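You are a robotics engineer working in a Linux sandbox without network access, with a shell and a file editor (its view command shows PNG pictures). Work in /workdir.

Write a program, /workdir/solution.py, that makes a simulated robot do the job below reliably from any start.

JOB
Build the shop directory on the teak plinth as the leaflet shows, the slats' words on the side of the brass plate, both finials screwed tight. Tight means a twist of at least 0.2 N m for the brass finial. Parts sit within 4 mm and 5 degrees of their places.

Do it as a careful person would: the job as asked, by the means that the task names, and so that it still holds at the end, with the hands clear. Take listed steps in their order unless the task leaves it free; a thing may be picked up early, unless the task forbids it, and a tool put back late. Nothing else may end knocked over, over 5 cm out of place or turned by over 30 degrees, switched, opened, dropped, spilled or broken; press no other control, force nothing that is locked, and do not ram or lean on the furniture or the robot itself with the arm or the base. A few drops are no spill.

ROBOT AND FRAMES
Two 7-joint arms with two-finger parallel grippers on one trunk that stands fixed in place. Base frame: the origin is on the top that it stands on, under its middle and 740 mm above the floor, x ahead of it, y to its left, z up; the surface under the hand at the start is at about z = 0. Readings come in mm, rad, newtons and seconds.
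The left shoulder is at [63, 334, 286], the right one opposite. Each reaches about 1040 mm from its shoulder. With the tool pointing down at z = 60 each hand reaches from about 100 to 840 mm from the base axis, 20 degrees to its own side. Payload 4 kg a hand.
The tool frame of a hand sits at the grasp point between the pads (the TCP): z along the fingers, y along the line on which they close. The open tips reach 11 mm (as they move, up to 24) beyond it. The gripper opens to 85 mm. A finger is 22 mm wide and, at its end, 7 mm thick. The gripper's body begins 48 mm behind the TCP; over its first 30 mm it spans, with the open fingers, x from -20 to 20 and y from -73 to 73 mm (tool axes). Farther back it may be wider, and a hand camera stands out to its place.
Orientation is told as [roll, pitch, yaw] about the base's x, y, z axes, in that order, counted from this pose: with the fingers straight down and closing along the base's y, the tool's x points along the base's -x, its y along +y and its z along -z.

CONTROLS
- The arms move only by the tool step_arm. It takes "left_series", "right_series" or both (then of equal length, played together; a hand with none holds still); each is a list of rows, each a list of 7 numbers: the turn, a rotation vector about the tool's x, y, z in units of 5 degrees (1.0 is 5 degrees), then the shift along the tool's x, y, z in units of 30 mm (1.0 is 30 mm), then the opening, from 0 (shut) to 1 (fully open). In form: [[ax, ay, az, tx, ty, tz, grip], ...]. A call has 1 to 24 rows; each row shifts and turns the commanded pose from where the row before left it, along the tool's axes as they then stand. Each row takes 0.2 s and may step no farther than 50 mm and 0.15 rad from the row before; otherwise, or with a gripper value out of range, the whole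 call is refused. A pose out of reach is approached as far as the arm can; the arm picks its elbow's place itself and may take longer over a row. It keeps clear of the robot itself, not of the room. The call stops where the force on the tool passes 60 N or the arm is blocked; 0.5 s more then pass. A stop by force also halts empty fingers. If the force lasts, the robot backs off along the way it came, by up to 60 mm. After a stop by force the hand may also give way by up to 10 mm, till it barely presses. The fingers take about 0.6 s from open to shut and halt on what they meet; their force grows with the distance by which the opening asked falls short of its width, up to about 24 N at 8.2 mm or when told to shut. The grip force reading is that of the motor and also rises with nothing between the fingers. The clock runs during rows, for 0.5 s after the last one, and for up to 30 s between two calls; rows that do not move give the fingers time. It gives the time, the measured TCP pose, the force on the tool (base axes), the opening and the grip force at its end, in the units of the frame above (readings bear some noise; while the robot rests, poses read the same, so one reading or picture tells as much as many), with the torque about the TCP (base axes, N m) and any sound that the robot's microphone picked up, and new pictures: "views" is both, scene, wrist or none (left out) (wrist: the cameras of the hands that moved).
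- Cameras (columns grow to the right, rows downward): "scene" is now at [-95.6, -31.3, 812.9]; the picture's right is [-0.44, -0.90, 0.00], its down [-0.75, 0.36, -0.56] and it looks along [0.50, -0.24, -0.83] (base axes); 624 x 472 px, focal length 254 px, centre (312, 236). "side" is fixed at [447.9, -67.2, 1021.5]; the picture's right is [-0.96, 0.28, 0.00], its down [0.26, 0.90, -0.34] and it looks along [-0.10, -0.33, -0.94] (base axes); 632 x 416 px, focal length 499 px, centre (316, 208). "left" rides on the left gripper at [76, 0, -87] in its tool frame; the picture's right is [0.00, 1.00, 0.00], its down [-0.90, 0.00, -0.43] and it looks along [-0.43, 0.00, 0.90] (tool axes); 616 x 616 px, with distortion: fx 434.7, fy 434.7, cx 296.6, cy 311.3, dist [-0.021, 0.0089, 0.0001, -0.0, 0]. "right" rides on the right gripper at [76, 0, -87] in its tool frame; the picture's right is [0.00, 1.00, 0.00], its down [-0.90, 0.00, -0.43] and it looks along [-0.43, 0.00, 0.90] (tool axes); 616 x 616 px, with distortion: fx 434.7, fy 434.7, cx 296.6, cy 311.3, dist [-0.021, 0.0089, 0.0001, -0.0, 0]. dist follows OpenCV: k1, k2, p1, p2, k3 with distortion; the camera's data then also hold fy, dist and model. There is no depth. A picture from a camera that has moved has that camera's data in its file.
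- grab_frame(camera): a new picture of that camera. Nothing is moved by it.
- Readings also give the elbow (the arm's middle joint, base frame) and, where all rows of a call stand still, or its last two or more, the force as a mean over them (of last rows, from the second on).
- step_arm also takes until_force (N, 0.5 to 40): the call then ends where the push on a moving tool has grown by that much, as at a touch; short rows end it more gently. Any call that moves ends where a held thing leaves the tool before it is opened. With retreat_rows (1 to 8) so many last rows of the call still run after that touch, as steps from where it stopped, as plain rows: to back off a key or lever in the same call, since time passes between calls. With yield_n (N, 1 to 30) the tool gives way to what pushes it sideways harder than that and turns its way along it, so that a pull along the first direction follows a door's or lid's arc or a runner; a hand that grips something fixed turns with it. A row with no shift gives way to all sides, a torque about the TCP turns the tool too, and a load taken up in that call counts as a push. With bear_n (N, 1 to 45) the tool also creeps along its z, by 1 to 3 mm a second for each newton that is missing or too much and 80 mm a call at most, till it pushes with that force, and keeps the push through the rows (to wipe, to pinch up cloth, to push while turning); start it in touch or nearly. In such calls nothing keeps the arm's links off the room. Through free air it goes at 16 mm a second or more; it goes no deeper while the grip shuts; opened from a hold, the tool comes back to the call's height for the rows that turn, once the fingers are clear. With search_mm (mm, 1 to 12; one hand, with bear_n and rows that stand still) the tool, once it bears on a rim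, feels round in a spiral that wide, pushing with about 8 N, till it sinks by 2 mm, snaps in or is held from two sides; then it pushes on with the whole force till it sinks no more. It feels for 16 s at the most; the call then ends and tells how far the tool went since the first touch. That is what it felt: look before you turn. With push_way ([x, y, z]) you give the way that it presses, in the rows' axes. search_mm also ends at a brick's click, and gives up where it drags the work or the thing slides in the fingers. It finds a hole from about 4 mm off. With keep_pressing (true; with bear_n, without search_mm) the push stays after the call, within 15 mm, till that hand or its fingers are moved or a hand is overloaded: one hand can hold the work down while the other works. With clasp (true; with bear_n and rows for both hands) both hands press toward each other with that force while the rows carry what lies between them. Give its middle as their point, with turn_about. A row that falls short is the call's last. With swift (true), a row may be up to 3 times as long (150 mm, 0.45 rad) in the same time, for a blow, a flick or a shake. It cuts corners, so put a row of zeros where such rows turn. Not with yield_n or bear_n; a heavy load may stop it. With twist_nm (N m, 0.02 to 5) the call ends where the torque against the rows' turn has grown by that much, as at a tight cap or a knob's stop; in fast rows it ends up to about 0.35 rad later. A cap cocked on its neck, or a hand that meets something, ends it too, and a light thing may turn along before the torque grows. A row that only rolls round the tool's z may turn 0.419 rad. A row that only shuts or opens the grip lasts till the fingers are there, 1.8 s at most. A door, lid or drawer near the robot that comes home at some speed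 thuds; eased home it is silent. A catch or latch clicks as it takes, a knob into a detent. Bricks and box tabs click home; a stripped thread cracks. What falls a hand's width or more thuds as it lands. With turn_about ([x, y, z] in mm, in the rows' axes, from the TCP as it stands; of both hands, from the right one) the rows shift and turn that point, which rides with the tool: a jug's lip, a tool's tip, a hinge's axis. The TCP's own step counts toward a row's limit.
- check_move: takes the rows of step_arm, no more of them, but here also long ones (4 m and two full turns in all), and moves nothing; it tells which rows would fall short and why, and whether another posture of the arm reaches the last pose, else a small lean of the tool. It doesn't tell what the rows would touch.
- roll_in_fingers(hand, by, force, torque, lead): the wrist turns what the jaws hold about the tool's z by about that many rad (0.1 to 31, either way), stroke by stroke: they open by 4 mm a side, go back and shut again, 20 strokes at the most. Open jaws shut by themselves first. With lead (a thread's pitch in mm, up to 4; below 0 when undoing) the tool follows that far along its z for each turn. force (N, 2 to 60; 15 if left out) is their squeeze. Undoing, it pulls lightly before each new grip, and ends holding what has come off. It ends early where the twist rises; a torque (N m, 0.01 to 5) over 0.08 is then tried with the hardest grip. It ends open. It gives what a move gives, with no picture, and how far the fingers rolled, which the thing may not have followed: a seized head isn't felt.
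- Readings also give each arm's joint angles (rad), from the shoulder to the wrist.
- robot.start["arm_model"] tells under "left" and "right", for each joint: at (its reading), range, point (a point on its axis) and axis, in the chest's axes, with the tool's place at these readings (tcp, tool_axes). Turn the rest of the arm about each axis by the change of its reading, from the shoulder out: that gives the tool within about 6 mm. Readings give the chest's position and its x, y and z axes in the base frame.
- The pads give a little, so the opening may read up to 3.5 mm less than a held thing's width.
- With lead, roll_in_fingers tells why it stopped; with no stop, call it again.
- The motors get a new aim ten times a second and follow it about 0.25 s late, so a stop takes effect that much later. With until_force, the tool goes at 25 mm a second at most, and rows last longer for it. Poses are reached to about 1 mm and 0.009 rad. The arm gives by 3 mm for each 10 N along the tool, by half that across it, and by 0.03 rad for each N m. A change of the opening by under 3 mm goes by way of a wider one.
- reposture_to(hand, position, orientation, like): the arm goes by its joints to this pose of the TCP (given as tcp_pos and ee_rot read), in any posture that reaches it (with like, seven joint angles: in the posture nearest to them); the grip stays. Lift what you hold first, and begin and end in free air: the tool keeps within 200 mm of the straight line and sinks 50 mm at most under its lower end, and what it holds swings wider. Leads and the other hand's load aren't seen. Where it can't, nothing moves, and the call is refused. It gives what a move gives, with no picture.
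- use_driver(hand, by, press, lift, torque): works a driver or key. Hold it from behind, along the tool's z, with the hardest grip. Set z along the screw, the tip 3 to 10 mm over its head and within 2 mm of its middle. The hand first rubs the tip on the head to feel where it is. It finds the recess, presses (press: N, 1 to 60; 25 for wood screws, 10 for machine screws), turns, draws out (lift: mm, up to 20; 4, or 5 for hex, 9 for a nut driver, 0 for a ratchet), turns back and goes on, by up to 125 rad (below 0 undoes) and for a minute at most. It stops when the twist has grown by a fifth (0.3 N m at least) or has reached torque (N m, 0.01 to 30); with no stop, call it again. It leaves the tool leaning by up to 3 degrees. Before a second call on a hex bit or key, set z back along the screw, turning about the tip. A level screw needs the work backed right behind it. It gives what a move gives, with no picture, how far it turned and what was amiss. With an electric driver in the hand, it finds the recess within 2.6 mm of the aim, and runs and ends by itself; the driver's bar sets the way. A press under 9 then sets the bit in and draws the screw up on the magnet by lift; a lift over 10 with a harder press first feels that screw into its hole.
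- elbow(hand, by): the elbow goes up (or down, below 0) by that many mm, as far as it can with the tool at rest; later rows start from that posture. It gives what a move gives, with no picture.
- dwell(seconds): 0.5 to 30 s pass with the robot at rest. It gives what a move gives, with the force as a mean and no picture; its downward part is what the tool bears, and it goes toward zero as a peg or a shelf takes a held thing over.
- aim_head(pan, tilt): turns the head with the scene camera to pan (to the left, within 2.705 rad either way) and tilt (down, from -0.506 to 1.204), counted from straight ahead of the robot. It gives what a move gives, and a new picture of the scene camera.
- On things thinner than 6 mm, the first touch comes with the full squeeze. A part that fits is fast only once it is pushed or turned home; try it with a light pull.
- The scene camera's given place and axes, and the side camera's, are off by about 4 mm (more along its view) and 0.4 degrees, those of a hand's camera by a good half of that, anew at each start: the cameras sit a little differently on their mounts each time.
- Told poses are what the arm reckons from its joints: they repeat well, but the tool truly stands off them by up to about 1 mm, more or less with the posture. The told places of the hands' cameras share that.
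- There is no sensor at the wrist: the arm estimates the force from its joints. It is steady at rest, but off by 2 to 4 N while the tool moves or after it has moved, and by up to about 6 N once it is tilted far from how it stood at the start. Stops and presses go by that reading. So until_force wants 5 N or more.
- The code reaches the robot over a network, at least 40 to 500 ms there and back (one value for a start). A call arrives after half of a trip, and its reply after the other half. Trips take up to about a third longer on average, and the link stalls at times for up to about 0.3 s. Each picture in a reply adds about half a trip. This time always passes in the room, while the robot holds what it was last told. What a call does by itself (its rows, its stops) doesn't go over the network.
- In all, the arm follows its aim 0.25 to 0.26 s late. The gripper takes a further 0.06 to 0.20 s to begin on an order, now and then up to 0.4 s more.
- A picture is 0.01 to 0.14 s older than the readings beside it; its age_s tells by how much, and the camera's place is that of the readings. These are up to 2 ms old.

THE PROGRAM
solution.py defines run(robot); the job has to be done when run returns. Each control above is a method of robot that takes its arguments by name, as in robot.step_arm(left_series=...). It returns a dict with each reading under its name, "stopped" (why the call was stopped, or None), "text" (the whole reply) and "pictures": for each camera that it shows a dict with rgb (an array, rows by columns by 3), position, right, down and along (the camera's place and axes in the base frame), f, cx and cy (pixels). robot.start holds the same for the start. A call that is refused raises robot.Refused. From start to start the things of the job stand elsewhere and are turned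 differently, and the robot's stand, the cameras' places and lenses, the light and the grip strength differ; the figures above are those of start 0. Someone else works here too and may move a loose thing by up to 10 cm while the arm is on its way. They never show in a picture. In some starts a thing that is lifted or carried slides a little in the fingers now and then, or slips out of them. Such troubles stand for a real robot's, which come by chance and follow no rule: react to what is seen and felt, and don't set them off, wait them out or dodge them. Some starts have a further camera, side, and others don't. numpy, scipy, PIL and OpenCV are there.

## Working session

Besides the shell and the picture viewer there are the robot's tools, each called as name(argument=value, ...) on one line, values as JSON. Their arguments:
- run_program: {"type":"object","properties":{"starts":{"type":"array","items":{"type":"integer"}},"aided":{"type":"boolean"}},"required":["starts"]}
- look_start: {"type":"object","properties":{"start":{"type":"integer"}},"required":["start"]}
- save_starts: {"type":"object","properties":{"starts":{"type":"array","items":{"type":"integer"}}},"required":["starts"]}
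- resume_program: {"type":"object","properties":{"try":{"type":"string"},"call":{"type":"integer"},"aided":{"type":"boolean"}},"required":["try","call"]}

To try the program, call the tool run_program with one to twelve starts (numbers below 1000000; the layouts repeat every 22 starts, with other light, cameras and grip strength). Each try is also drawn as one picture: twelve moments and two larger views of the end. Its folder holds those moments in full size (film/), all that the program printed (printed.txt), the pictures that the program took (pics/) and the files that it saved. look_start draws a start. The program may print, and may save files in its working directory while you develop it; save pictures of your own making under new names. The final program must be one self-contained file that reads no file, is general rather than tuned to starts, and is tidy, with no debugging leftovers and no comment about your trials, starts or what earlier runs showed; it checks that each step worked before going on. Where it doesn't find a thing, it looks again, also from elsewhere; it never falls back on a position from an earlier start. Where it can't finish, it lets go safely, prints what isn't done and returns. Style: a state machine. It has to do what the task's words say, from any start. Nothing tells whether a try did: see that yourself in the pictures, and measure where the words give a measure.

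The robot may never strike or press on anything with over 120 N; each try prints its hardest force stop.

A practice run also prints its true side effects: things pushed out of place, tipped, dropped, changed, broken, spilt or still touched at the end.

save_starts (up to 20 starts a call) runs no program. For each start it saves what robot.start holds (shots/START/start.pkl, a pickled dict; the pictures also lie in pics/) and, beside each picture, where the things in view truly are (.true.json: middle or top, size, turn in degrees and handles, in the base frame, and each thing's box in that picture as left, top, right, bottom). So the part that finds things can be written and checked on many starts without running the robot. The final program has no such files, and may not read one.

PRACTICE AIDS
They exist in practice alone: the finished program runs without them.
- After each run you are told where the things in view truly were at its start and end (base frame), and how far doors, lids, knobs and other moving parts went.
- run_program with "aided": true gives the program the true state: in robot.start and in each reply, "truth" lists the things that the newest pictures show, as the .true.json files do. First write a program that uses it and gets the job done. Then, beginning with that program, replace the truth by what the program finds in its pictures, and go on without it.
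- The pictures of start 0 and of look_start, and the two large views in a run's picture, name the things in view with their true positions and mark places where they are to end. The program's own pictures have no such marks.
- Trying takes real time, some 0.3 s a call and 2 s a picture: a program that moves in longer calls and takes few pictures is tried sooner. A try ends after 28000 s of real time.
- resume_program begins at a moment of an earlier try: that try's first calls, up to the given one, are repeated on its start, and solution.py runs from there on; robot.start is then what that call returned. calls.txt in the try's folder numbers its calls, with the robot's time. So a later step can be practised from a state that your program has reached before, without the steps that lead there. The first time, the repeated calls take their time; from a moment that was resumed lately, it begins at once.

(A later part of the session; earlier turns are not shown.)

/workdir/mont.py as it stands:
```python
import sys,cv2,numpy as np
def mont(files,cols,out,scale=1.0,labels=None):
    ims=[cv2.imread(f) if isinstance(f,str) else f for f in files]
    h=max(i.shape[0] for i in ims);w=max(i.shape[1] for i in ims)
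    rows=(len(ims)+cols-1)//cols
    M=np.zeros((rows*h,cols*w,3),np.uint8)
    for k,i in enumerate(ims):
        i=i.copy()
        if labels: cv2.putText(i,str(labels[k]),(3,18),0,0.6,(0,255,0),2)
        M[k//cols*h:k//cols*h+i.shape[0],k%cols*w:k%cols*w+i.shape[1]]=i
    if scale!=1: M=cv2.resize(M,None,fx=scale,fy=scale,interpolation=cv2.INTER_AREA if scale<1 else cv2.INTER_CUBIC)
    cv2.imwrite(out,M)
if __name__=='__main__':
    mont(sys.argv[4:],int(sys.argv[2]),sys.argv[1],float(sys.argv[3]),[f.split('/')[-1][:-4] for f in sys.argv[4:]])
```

View /workdir/tmp/a.png

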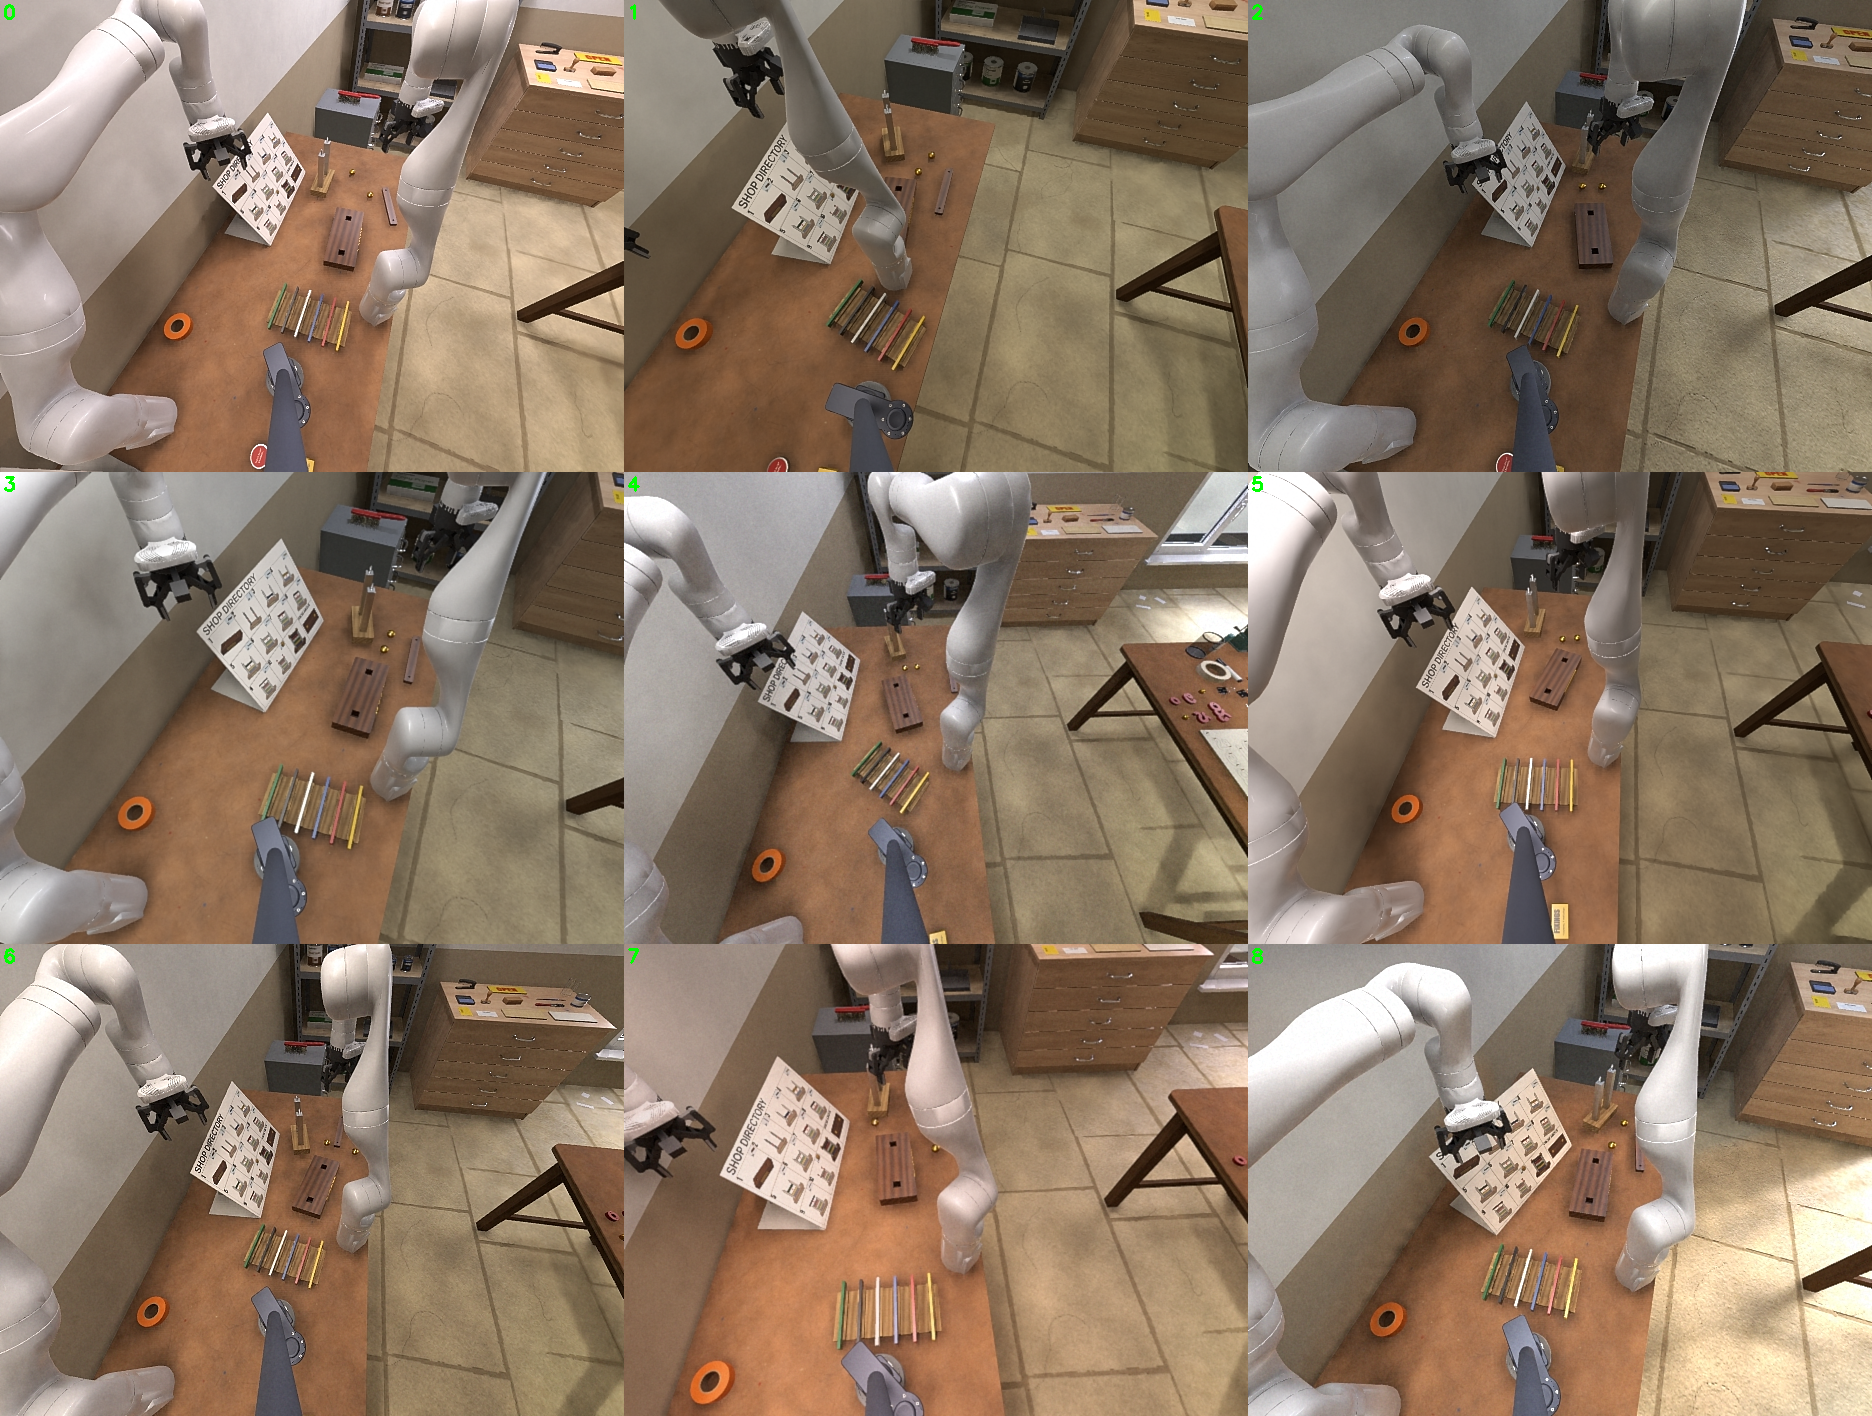

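```bash
cd /workdir; cat > summ.py <<'E'
import json,pickle,glob,numpy as np
for s in range(24):
    d=pickle.load(open(f'shots/{s}/start.pkl','rb'))
    th={}
    for f in glob.glob(f'shots/{s}/pics/*.true.json'):
        for t in json.load(open(f))['things']:
            th[(t['name'],tuple(t['centre']))]=t
    def g(n):
        L=[t for t in th.values() if t['name']==n]
        if not L: return None
        c=np.mean([t['centre'] for t in L],0)
        return '%d,%d,%d'%(c[0],c[1],L[0]['yaw'])+('' if len(L) in(1,) else 'x%d'%len(L))
    print(s,'R',[int(v) for v in d['right_tcp_pos']],'L',[int(v) for v in d['left_tcp_pos']],'pl',g('teak plinth'),'rail',g('top rail'),'post',g('grooved post'),'slat',g('name slat'),'leaf',g('directory leaflet'),'fin',[t['centre'][:2] for t in th.values() if t['name']=='brass finial'], set(k[0] for k in th)-{'teak plinth','top rail','grooved post','name slat','directory leaflet','brass finial','post holder','slat holder'}, 'side' in d['pictures'], d['pictures']['right']['f'],d['pictures']['right']['cx'])
E
python3 summ.py;python3 -c "
from mont import *
mont([f'shots/{s}/pics/000_scene.png' for s in range(9,24)],4,'tmp/a.png',0.8,labels=list(range(9,24)))
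"
```

```text
0 R [415, -579, 307] L [457, -53, 369] pl 333,-377,-39 rail 400,-630,-25 post 634,-438,-43x2 slat 126,-132,-43x6 leaf 648,-187,-43 fin [[483.0, -588.0], [639.0, -593.0]] set() True 434.7 296.6
1 R [415, -543, 362] L [452, -84, 320] pl 134,-537,-80 rail 3,-676,-86 post 250,-828,-63x2 slat 56,-185,-104x6 leaf 378,-506,-84 fin [[115.0, -727.0], [93.0, -818.0]] {'reflective tape roll'} True 434.7 296.6
2 R [403, -450, 306] L [451, -84, 285] pl 321,-377,-26 rail 458,-694,-28 post 671,-548,-45x2 slat 151,-78,-50x6 leaf 595,-248,-44 fin [[503.0, -531.0], [541.0, -463.0]] set() True 434.7 296.6
3 R [443, -621, 313] L [459, -13, 364] pl 315,-387,-43 rail 382,-616,-41 post 578,-532,-26x2 slat 78,-123,-39x6 leaf 595,-202,-49 fin [[451.0, -549.0], [503.0, -606.0]] set() True 434.7 296.6
4 R [376, -449, 349] L [455, -60, 369] pl 370,-356,-28 rail 325,-618,-42 post 637,-557,-27x2 slat 174,-127,-81x6 leaf 628,-174,-47 fin [[505.0, -500.0], [470.0, -543.0]] set() True 434.7 296.6
5 R [417, -468, 364] L [454, -73, 369] pl 381,-387,-60 rail 415,-685,-61 post 687,-495,-44x2 slat 99,-100,-39x6 leaf 530,-165,-47 fin [[537.0, -533.0], [504.0, -587.0]] set() True 434.7 296.6
6 R [466, -590, 269] L [456, -60, 369] pl 290,-365,-57 rail 472,-636,-48 post 530,-454,-29x2 slat 140,-118,-54x6 leaf 529,-192,-42 fin [[445.0, -539.0], [332.0, -602.0]] set() True 434.7 296.6
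7 R [463, -523, 272] L [542, -20, 304] pl 387,-417,-40 rail 467,-657,-42 post 658,-595,-47x2 slat 96,-107,-43x6 leaf 597,-234,-49 fin [[349.0, -561.0], [587.0, -508.0]] set() True 434.7 296.6
8 R [472, -558, 331] L [369, -74, 321] pl 354,-377,-38 rail 413,-608,-34 post 614,-568,-62x2 slat 160,-77,-39x6 leaf 518,-173,-60 fin [[469.0, -527.0], [543.0, -630.0]] set() True 434.7 296.6
9 R [469, -553, 319] L [458, -33, 368] pl 315,-363,-16 rail 509,-632,-32 post 616,-494,-73x2 slat 176,-51,-39x6 leaf 498,-162,-40 fin [[363.0, -567.0], [600.0, -616.0]] set() True 434.7 296.6
10 R [426, -459, 332] L [452, -82, 311] pl 369,-368,-55 rail 430,-602,-38 post 659,-510,-30x2 slat 191,-82,-38x6 leaf 557,-172,-44 fin [[525.0, -547.0], [605.0, -578.0]] set() True 434.7 296.6
11 R [422, -623, 263] L [457, -43, 369] pl 371,-333,-56 rail 306,-565,-35 post 647,-504,-39x2 slat 206,-163,-52x6 leaf 554,-148,-47 fin [[515.0, -541.0], [543.0, -588.0]] set() True 434.7 296.6
12 R [379, -494, 361] L [453, -76, 369] pl 323,-392,-72 rail 505,-678,-51 post 689,-488,-65x2 slat 120,-94,-39x6 leaf 517,-160,-48 fin [[489.0, -464.0], [545.0, -498.0]] set() True 434.7 296.6
13 R [374, -531, 355] L [541, -43, 292] pl 359,-393,-38 rail 476,-646,-34 post 677,-534,-30x2 slat 175,-74,-12x6 leaf 607,-194,-41 fin [[545.0, -555.0], [620.0, -623.0]] set() True 434.7 296.6
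14 R [410, -525, 287] L [375, -22, 368] pl 36,-528,-79 rail -160,-716,-93 post 162,-845,-96x2 slat 11,-176,-94x6 leaf 326,-498,-106 fin [[15.0, -769.0], [37.0, -833.0]] {'reflective tape roll'} True 434.7 296.6
15 R [429, -617, 265] L [459, -8, 369] pl 327,-298,-24 rail 421,-631,-74 post 631,-563,-79x2 slat 126,-80,-46x6 leaf 621,-201,-48 fin [[318.0, -492.0], [487.0, -506.0]] set() True 434.7 296.6
16 R [381, -497, 328] L [458, -29, 368] pl 358,-370,-32 rail 354,-658,-50 post 592,-468,-17x2 slat 173,-49,-33x6 leaf 614,-182,-51 fin [[491.0, -519.0], [497.0, -606.0]] set() True 434.7 296.6
17 R [404, -626, 284] L [458, -32, 368] pl 389,-372,-13 rail 347,-623,-50 post 638,-486,-75x2 slat 160,-80,-31x6 leaf 611,-179,-46 fin [[523.0, -528.0], [614.0, -641.0]] set() True 434.7 296.6
18 R [471, -521, 325] L [458, -30, 369] pl 290,-339,-46 rail 417,-577,-60 post 501,-457,-31x2 slat 142,-124,-35x6 leaf 571,-248,-41 fin [[281.0, -554.0], [594.0, -578.0]] set() True 434.7 296.6
19 R [421, -464, 277] L [456, -58, 369] pl 165,-546,-78 rail -10,-757,-86 post 204,-885,-118x2 slat 46,-155,-102x6 leaf 432,-449,-96 fin [[131.0, -739.0], [69.0, -876.0]] {'reflective tape roll'} True 434.7 296.6
20 R [413, -471, 345] L [459, -9, 368] pl 313,-387,-37 rail 458,-648,-53 post 546,-503,-44x2 slat 184,-121,-12x6 leaf 562,-139,-45 fin [[493.0, -583.0], [529.0, -633.0]] set() True 434.7 296.6
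21 R [412, -602, 328] L [456, -58, 369] pl 326,-346,-42 rail 387,-637,-48 post 559,-487,-40x2 slat 139,-89,-37x6 leaf 515,-175,-43 fin [[452.0, -552.0], [510.0, -613.0]] set() True 434.7 296.6
22 R [444, -607, 294] L [456, -61, 369] pl 333,-377,-39 rail 400,-630,-25 post 634,-438,-43x2 slat 126,-132,-43x6 leaf 648,-187,-43 fin [[483.0, -588.0], [638.0, -593.0]] set() True 434.7 296.6
23 R [429, -636, 326] L [452, -86, 305] pl 134,-537,-80 rail 3,-676,-86 post 250,-828,-63x2 slat 56,-185,-104x6 leaf 378,-506,-84 fin [[115.0, -727.0], [93.0, -818.0]] {'reflective tape roll'} True 434.7 296.6
```

View /workdir/tmp/a.png

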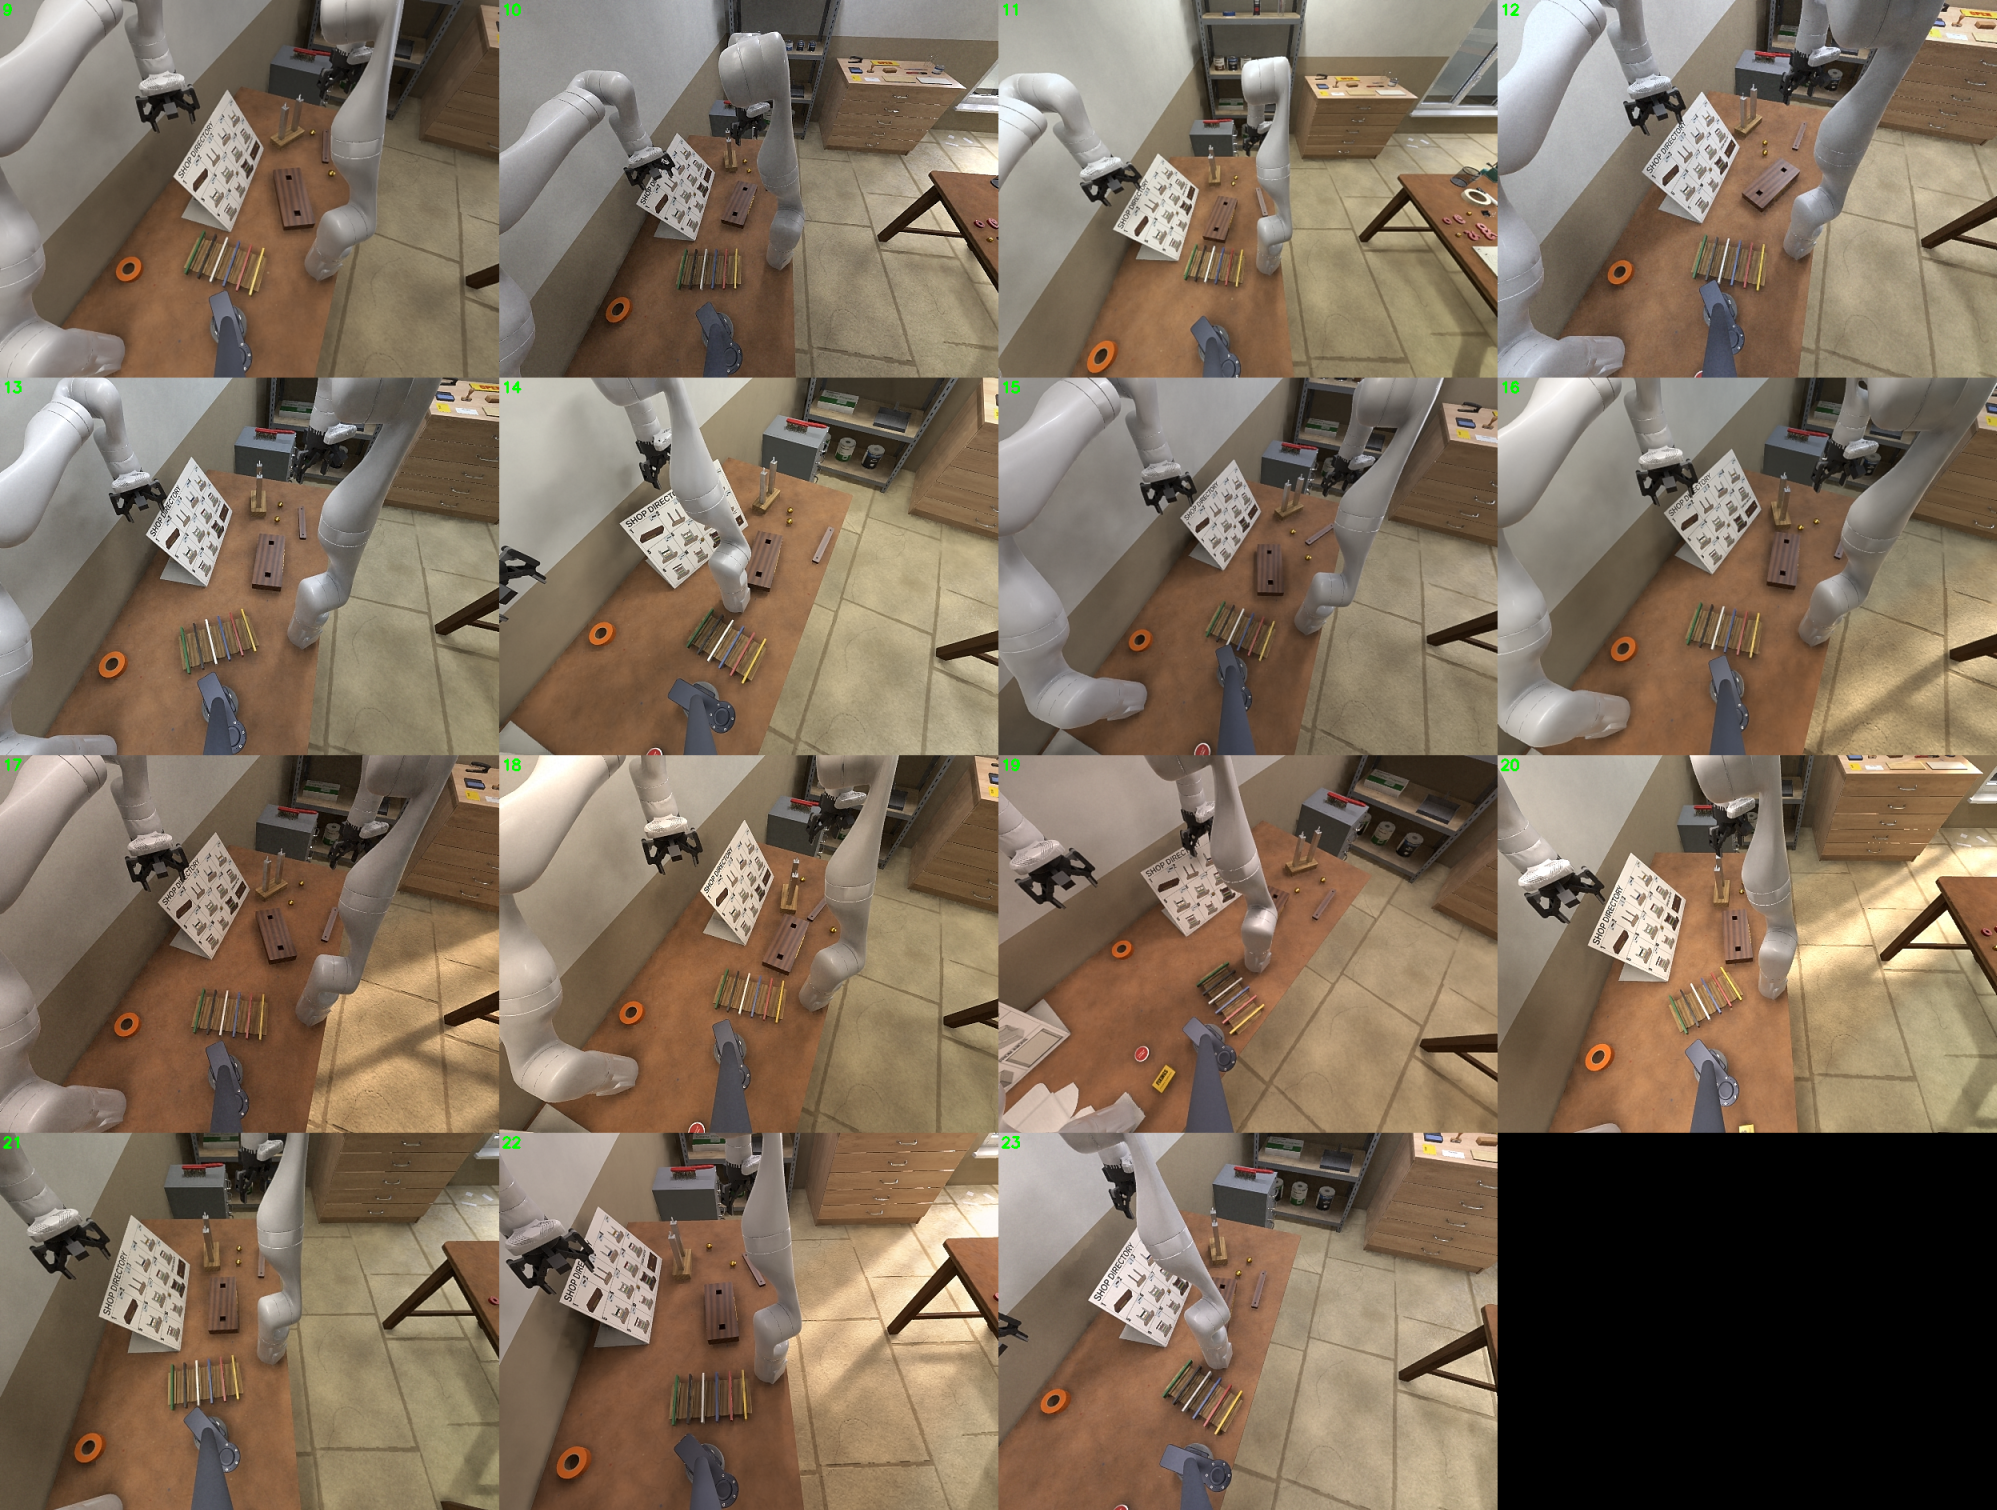

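```bash
cd /workdir; cat > base.py <<'E'
import numpy as np, cv2, pickle, math
from scipy.spatial.transform import Rotation as Rot
R0=np.diag([-1.,1,-1])
def rot_of(e): return Rot.from_euler('xyz',e).as_matrix()@R0
def eul_of(R): return Rot.from_matrix(R@R0).as_euler('xyz')
CAM_P=np.array([76.,0,-87])
a=math.atan2(0.4305,0.9026)
CAM_R=np.array([[0,1,0],[-math.cos(a),0,-math.sin(a)],[-math.sin(a),0,math.cos(a)]]).T
def unit(v): v=np.asarray(v,float); return v/np.linalg.norm(v)
def look_pose(eye,target,down):
    al=unit(np.asarray(target,float)-eye); dn=unit(np.asarray(down,float)-al*(al@np.asarray(down,float)))
    Rc=np.array([np.cross(dn,al),dn,al]).T
    R=Rc@CAM_R.T
    return np.asarray(eye,float)-R@CAM_P,R
E
cat > explore1.py <<'E'
def run(robot):
    def go(eye,target,down,name):
        for sg in (1,-1):
            p,R=look_pose(np.array(eye,float),target,sg*np.array(down,float))
            try:
                r=robot.reposture_to(hand='right',position=p.tolist(),orientation=eul_of(R).tolist())
                print(name,sg,r['text']); break
            except robot.Refused as e: print(name,sg,'refused',e)
        else: return
        r=robot.grab_frame(camera='right')
    y=math.radians(-43); u=np.array([math.cos(y),math.sin(y),0]); n=np.array([math.sin(y),-math.cos(y),0]); Z=np.array([0,0,1.])
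    c=np.array([648,-187,133.])+n*48
    N=unit(n*265+Z*96); 
    r=robot.step_arm(left_series=[[0,0,0,0.5,1.2,-0.1,1]]*8)
    print(r['text'])
    go(c+N*360+Z*60,c,Z,'leaf')
    go(c+N*240-u*100+Z*70,c-u*100+Z*30,Z,'leaf')
    go(c+N*240-u*100+Z*70,c-u*100-Z*60,Z,'leaf')
    go(c+N*240+u*30+Z*200,c+u*80+Z*30,Z,'leaf')
E
cat base.py explore1.py > solution.py
```

```text
(no output)
```

run_program(starts=[0])

```text
start 0: the program ran to its end; ended at 12 s after 9 calls; force stops 0; side effects: none; picture: runs/003_start0/film.png
truly, at the start (base frame, mm): teak plinth middle [333.0, -377.0, 20.0], turned -39.0 degrees; top rail middle [400.0, -630.0, 7.0], turned -25.0 degrees; grooved post middle [605.0, -411.0, 112.0], turned -43.0 degrees; grooved post middle [664.0, -465.0, 112.0], turned -43.0 degrees; name slat middle [112.0, -148.0, 21.0], turned -43.0 degrees; name slat middle [55.0, -210.0, 21.0], turned -43.0 degrees; name slat middle [198.0, -56.0, 21.0], turned -43.0 degrees; name slat middle [141.0, -117.0, 21.0], turned -43.0 degrees; name slat middle [83.0, -179.0, 21.0], turned -43.0 degrees; name slat middle [169.0, -87.0, 21.0], turned -43.0 degrees; brass finial middle [483.0, -588.0, 12.0], turned -13.0 degrees; brass finial middle [639.0, -593.0, 12.0], turned -47.0 degrees; directory leaflet middle [648.0, -187.0, 133.0], turned -43.0 degrees; post holder middle [634.0, -438.0, 16.0], turned -43.0 degrees
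truly, at the end (base frame, mm): teak plinth middle [333.0, -377.0, 20.0], turned -39.0 degrees; top rail middle [400.0, -630.0, 7.0], turned -25.0 degrees; grooved post middle [605.0, -411.0, 112.0], turned -43.0 degrees; grooved post middle [664.0, -465.0, 112.0], turned -43.0 degrees; name slat middle [112.0, -148.0, 21.0], turned -43.0 degrees; name slat middle [55.0, -210.0, 21.0], turned -43.0 degrees; name slat middle [198.0, -56.0, 21.0], turned -43.0 degrees; name slat middle [141.0, -117.0, 21.0], turned -43.0 degrees; name slat middle [83.0, -179.0, 21.0], turned -43.0 degrees; name slat middle [169.0, -87.0, 21.0], turned -43.0 degrees; brass finial middle [483.0, -588.0, 12.0], turned -13.0 degrees; brass finial middle [639.0, -593.0, 12.0], turned -47.0 degrees; directory leaflet middle [648.0, -187.0, 133.0], turned -43.0 degrees; post holder middle [634.0, -438.0, 16.0], turned -43.0 degrees; reflective tape roll middle [269.0, 241.0, 13.0], turned -45.0 degrees
 1.025, -1.391]
right_elbow: [101.8, -387.2, 701.0]
chest position: [-0.0, -0.3, 285.7]
chest axes: [[1.0, 0.0, 0.0001], [0.0, 1.0, 0.0004], [-0.0001, -0.0004, 1.0]]
head pan, tilt: [-0.452, 0.981]
leaf 1 time_s: 7.7
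left_tcp_pos: [332.1, 222.2, 394.7]
left_ee_rot: [0.026, -0.014, -0.011]
left_contact_force: [-6.9, -33.2, 3.0]
left_wrist_torque: [1.77, -0.23, 0.09]
left_grip_width: 79.2
left_grip_force: 0.1
left_joint angles: [0.271, -0.051, -0.124, 1.628, 0.023, 1.562, 2.758]
left_elbow: [40.1, 341.1, 706.1]
right_tcp_pos: [465.0, -236.2, 259.1]
right_ee_rot: [0.0, -0.634, 0.82]
right_contact_force: [1.2, -0.4, -1.3]
right_wrist_torque: [0.09, 0.05, 0.01]
right_grip_width: 85.2
right_grip_force: 0.1
right_joint angles: [-0.564, 0.113, -0.454, 2.143, -0.792, 0.656, -1.614]
right_elbow: [93.9, -359.0, 703.9]
chest position: [-0.0, -0.3, 285.7]
chest axes: [[1.0, 0.0, 0.0001], [0.0, 1.0, 0.0004], [-0.0001, -0.0004, 1.0]]
head pan, tilt: [-0.452, 0.981]
leaf 1 time_s: 9.9
left_tcp_pos: [332.1, 222.2, 394.7]
left_ee_rot: [0.026, -0.014, -0.011]
left_contact_force: [-7.6, -32.8, 2.8]
left_wrist_torque: [1.69, -0.22, 0.07]
left_grip_width: 79.2
left_grip_force: 0.1
left_joint angles: [0.271, -0.051, -0.124, 1.628, 0.023, 1.56, 2.758]
left_elbow: [40.1, 341.1, 706.1]
right_tcp_pos: [458.1, -244.4, 231.0]
right_ee_rot: [0.0, -0.373, 0.82]
right_contact_force: [1.2, 0.6, -0.1]
right_wrist_torque: [-0.1, 0.23, -0.03]
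right_grip_width: 85.2
right_grip_force: 0.1
right_joint angles: [-0.19, 0.166, -0.225, 2.028, -0.347, 0.717, -2.114]
right_elbow: [126.0, -347.9, 701.0]
chest position: [-0.0, -0.3, 285.7]
chest axes: [[1.0, 0.0, 0.0001], [0.0, 1.0, 0.0004], [-0.0001, -0.0004, 1.0]]
head pan, tilt: [-0.452, 0.981]
leaf 1 time_s: 12.4
left_tcp_pos: [332.1, 222.2, 394.7]
left_ee_rot: [0.026, -0.014, -0.011]
left_contact_force: [-8.3, -32.9, 1.6]
left_wrist_torque: [1.64, -0.21, 0.04]
left_grip_width: 79.2
left_grip_force: 0.0
left_joint angles: [0.271, -0.051, -0.124, 1.628, 0.023, 1.56, 2.758]
left_elbow: [40.1, 341.1, 706.1]
right_tcp_pos: [564.4, -352.7, 354.2]
right_ee_rot: [0.002, -0.302, 0.6]
right_contact_force: [0.7, 0.6, -0.4]
right_wrist_torque: [-0.22, 0.19, -0.15]
right_grip_width: 85.2
right_grip_force: 0.1
right_joint angles: [-0.042, 0.295, 0.188, 1.401, -0.288, 1.251, -2.262]
right_elbow: [183.1, -341.0, 688.0]
chest position: [-0.0, -0.3, 285.7]
chest axes: [[1.0, 0.0, 0.0001], [0.0, 1.0, 0.0004], [-0.0001, -0.0004, 1.0]]
head pan, tilt: [-0.452, 0.981]
```

```bash
cd /workdir; ls -R runs/003_start0 | head -50; cat runs/003_start0/calls.txt; head -20 runs/003_start0/printed.txt; python3 mont.py tmp/a.png 2 1.5 runs/003_start0/pics/00[3-9]*right.png
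```

```text
runs/003_start0:
calls.txt
film
film.png
pics
printed.txt
solution.py

runs/003_start0/film:
00_0s.png
01_0s.png
02_6s.png
03_6s.png
04_6s.png
05_6s.png
06_12s.png
07_12s.png
08_12s.png
09_12s.png
10_12s.png
11_12s.png

runs/003_start0/pics:
000_left.json
000_left.png
000_right.json
000_right.png
000_scene.json
000_scene.png
000_side.json
000_side.png
004_right.json
004_right.png
006_right.json
006_right.png
008_right.json
008_right.png
011_right.json
011_right.png
1 2.2 s step_arm
2 5.8 s reposture_to
3 5.9 s grab_frame
4 7.7 s reposture_to
5 7.8 s grab_frame
6 9.9 s reposture_to
7 10.0 s grab_frame
8 12.4 s reposture_to
9 12.4 s grab_frame
time_s: 2.2
left_tcp_pos: [332.1, 221.8, 395.2]
left_ee_rot: [0.019, -0.014, -0.014]
left_contact_force: [-8.6, -30.9, 2.8]
left_wrist_torque: [1.34, -0.43, 0.02]
left_grip_width: 79.2
left_grip_force: 0.1
left_joint angles: [0.267, -0.054, -0.12, 1.628, 0.016, 1.56, 2.768]
left_elbow: [38.9, 340.9, 706.0]
right_tcp_pos: [415.5, -579.5, 307.1]
right_ee_rot: [0.002, 0.0, 0.002]
right_contact_force: [-0.2, 1.2, -1.4]
right_wrist_torque: [-0.12, -0.01, -0.02]
right_grip_width: 85.2
right_grip_force: 0.0
right_joint angles: [-0.316, 0.316, 0.417, 1.497, -0.129, 1.356, -2.398]
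right_elbow: [184.7, -376.9, 685.0]
left joints allow a turn about the tool's z of: [0.175, -5.76]
chest position: [-0.1, -0.3, 285.7]
chest axes: [[1.0, 0.0, 0.0001], [0.0, 1.0, 0.0004], [-0.0001, -0.0004, 1.0]]
```

View /workdir/runs/003_start0/film.png

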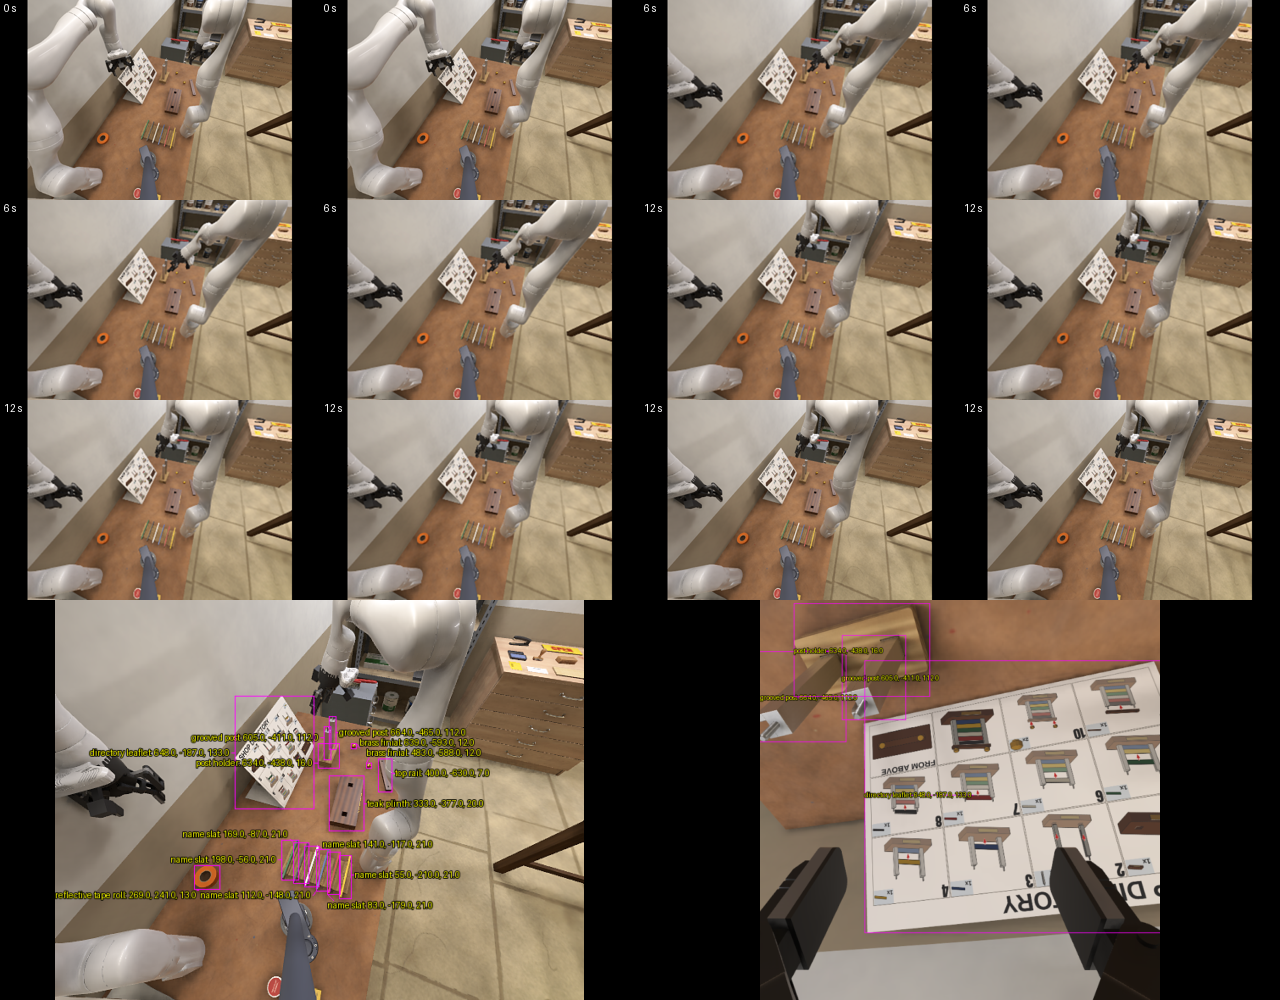

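```bash
cd /workdir; python3 -c "
from mont import *
ims=[cv2.imread(f'runs/003_start0/pics/{k:03d}_right.png')[::-1,::-1] for k in (4,6,8,11)]
mont(ims,2,'tmp/a.png',1.6)"
```

```text
(no output)
```

View /workdir/tmp/a.png

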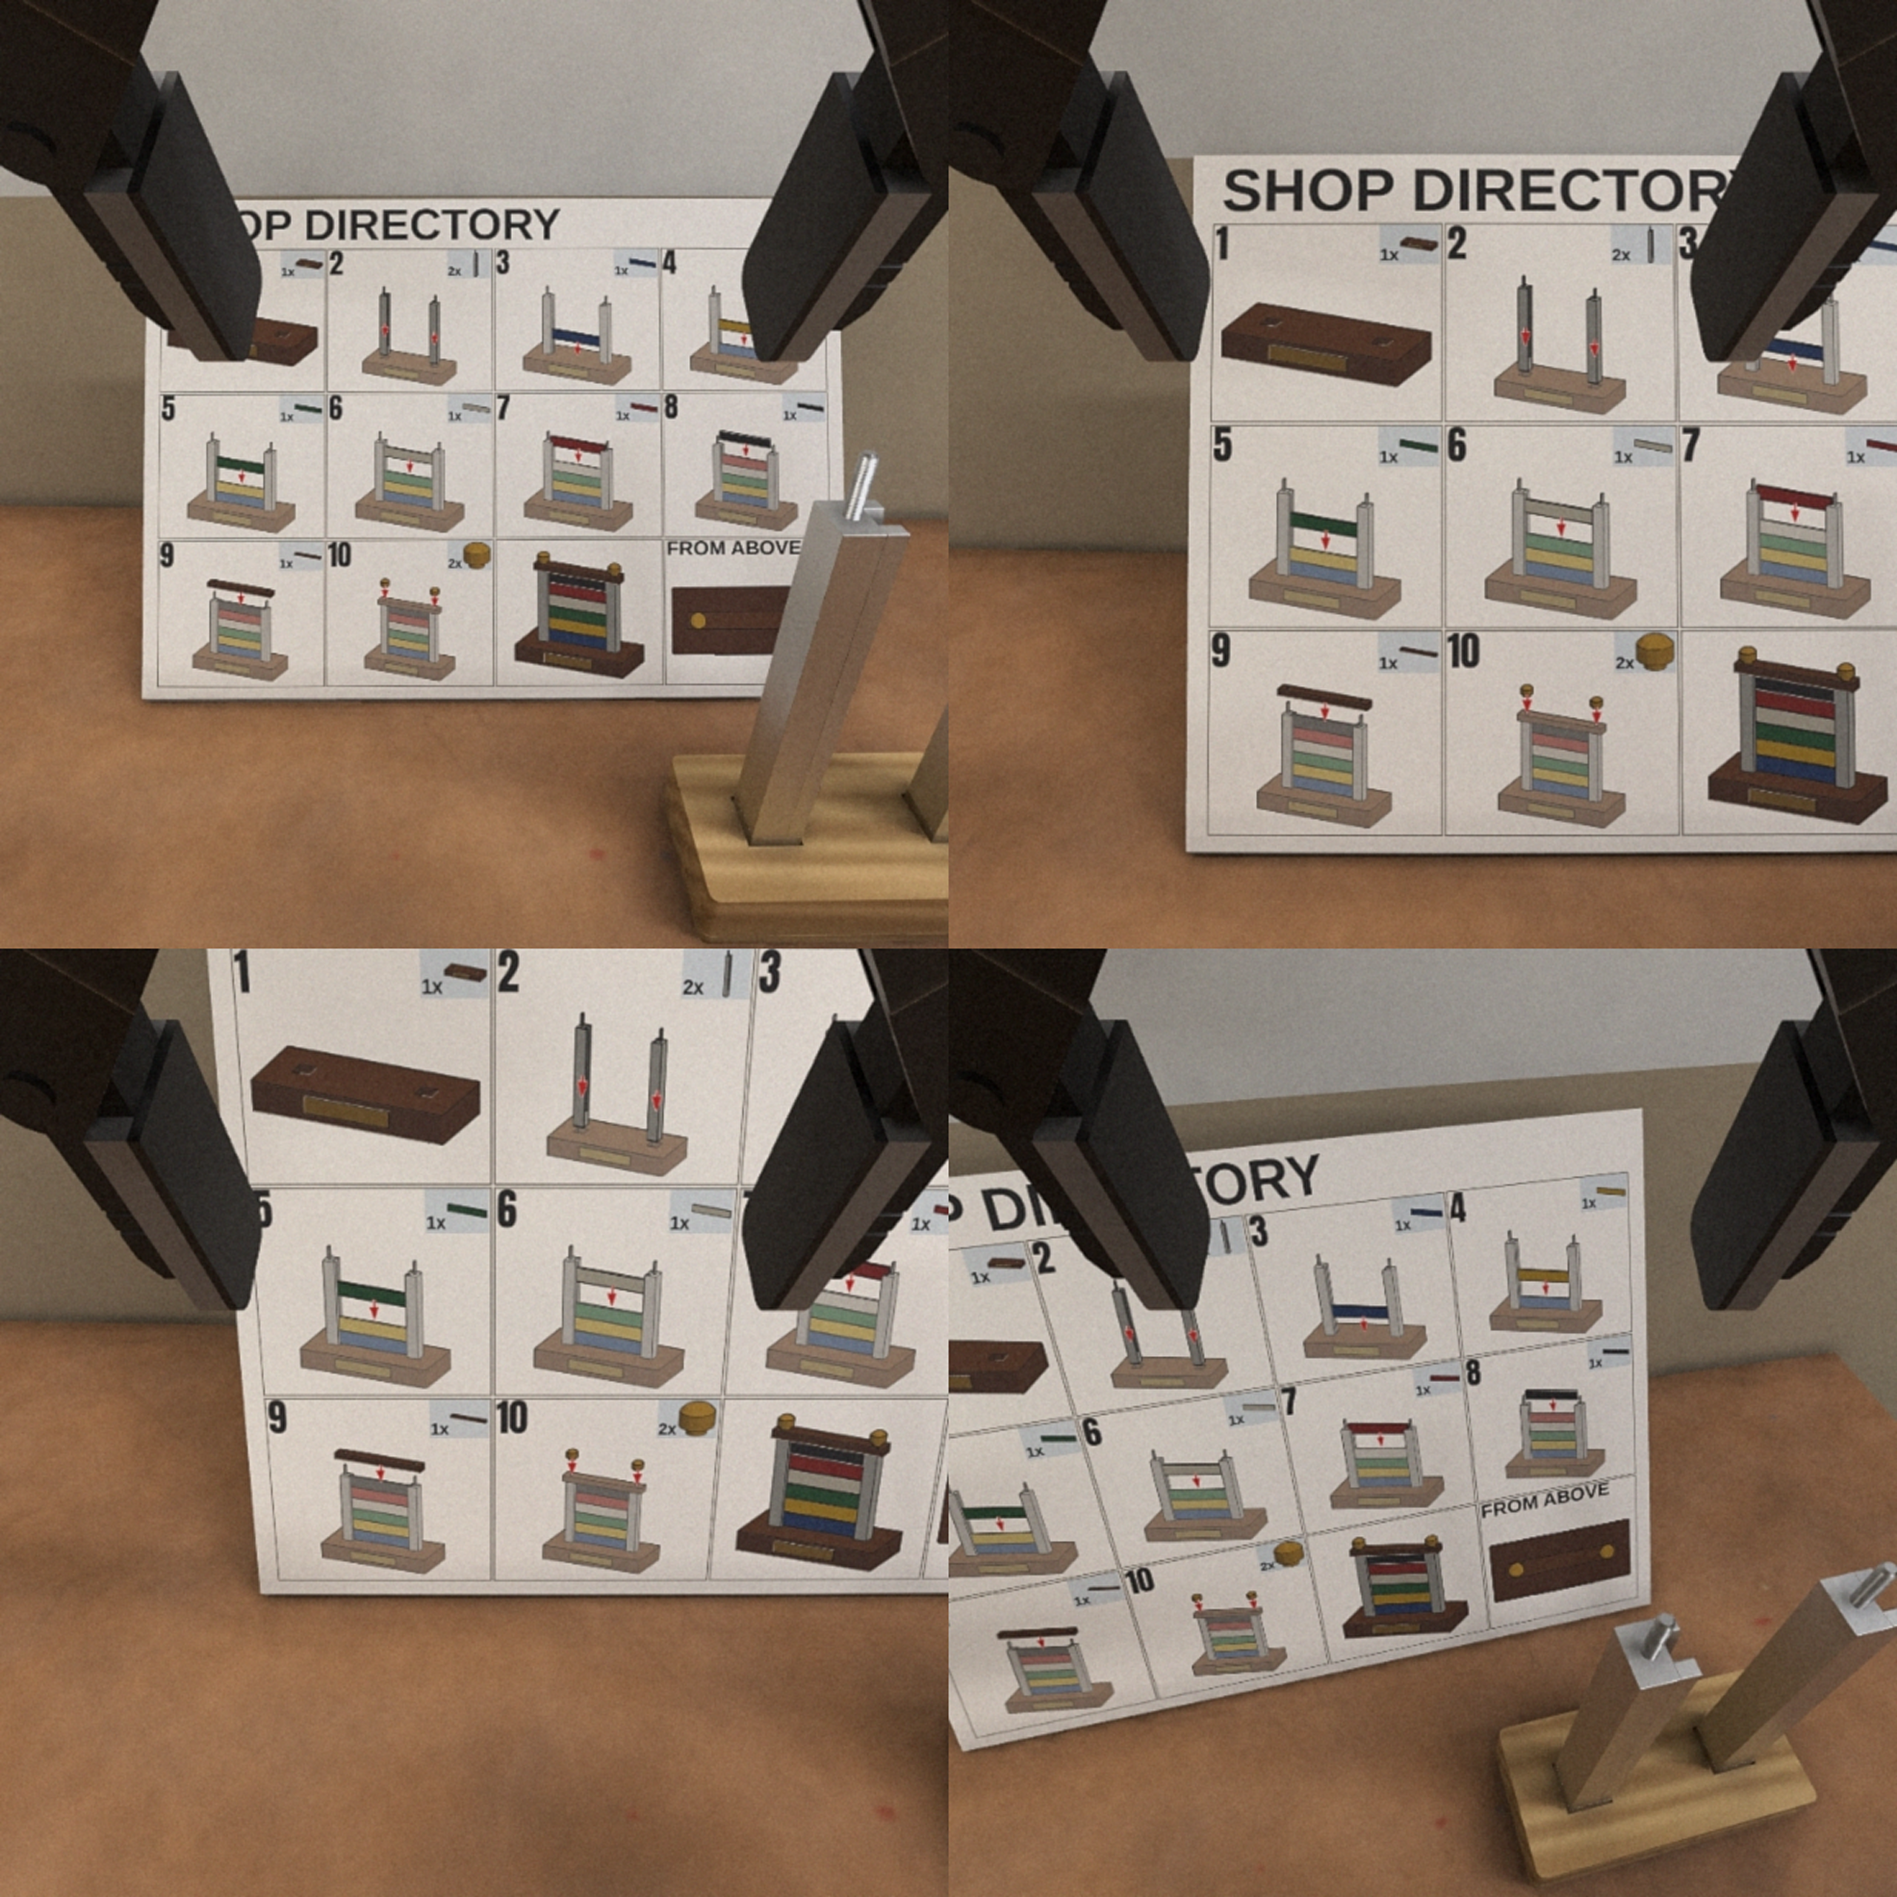

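```bash
cd /workdir; cat > leafchk.py <<'E'
import json,pickle,glob,numpy as np,cv2,math
from mont import mont
def proj(p,P):
    d=P-p['position']; z=d@p['along']
    return np.stack([p['cx']+p['f']*(d@p['right'])/z,p['cy']+p['f']*(d@p['down'])/z],-1)
def things(s):
    th={}
    for f in glob.glob(f'shots/{s}/pics/*.true.json'):
        for t in json.load(open(f))['things']: th[(t['name'],tuple(t['centre']))]=t
    return list(th.values())
if __name__=='__main__':
  out=[];lab=[]
  for s in range(24):
    d=pickle.load(open(f'shots/{s}/start.pkl','rb'))
    t=[t for t in things(s) if t['name']=='directory leaflet'][0]
    y=math.radians(t['yaw']);u=np.array([math.cos(y),math.sin(y),0]); n=np.array([math.sin(y),-math.cos(y),0])
    c=np.array(t['centre'][:2]+[0.]); b=c+n*96; top=c+[0,0,265]
    A,B=np.meshgrid(np.linspace(-210,210,320),np.linspace(1,0,215))
    P=b+A[...,None]*u+B[...,None]*(top-b)
    for cam in ('side','scene'):
        p=d['pictures'][cam]; uv=proj(p,P).astype(np.float32)
        out.append(cv2.remap(p['rgb'],uv[...,0],uv[...,1],cv2.INTER_CUBIC)[...,::-1]); lab.append(s)
  mont(out,6,'tmp/a.png',1,lab)
E
python3 leafchk.py
```

```text
(no output)
```

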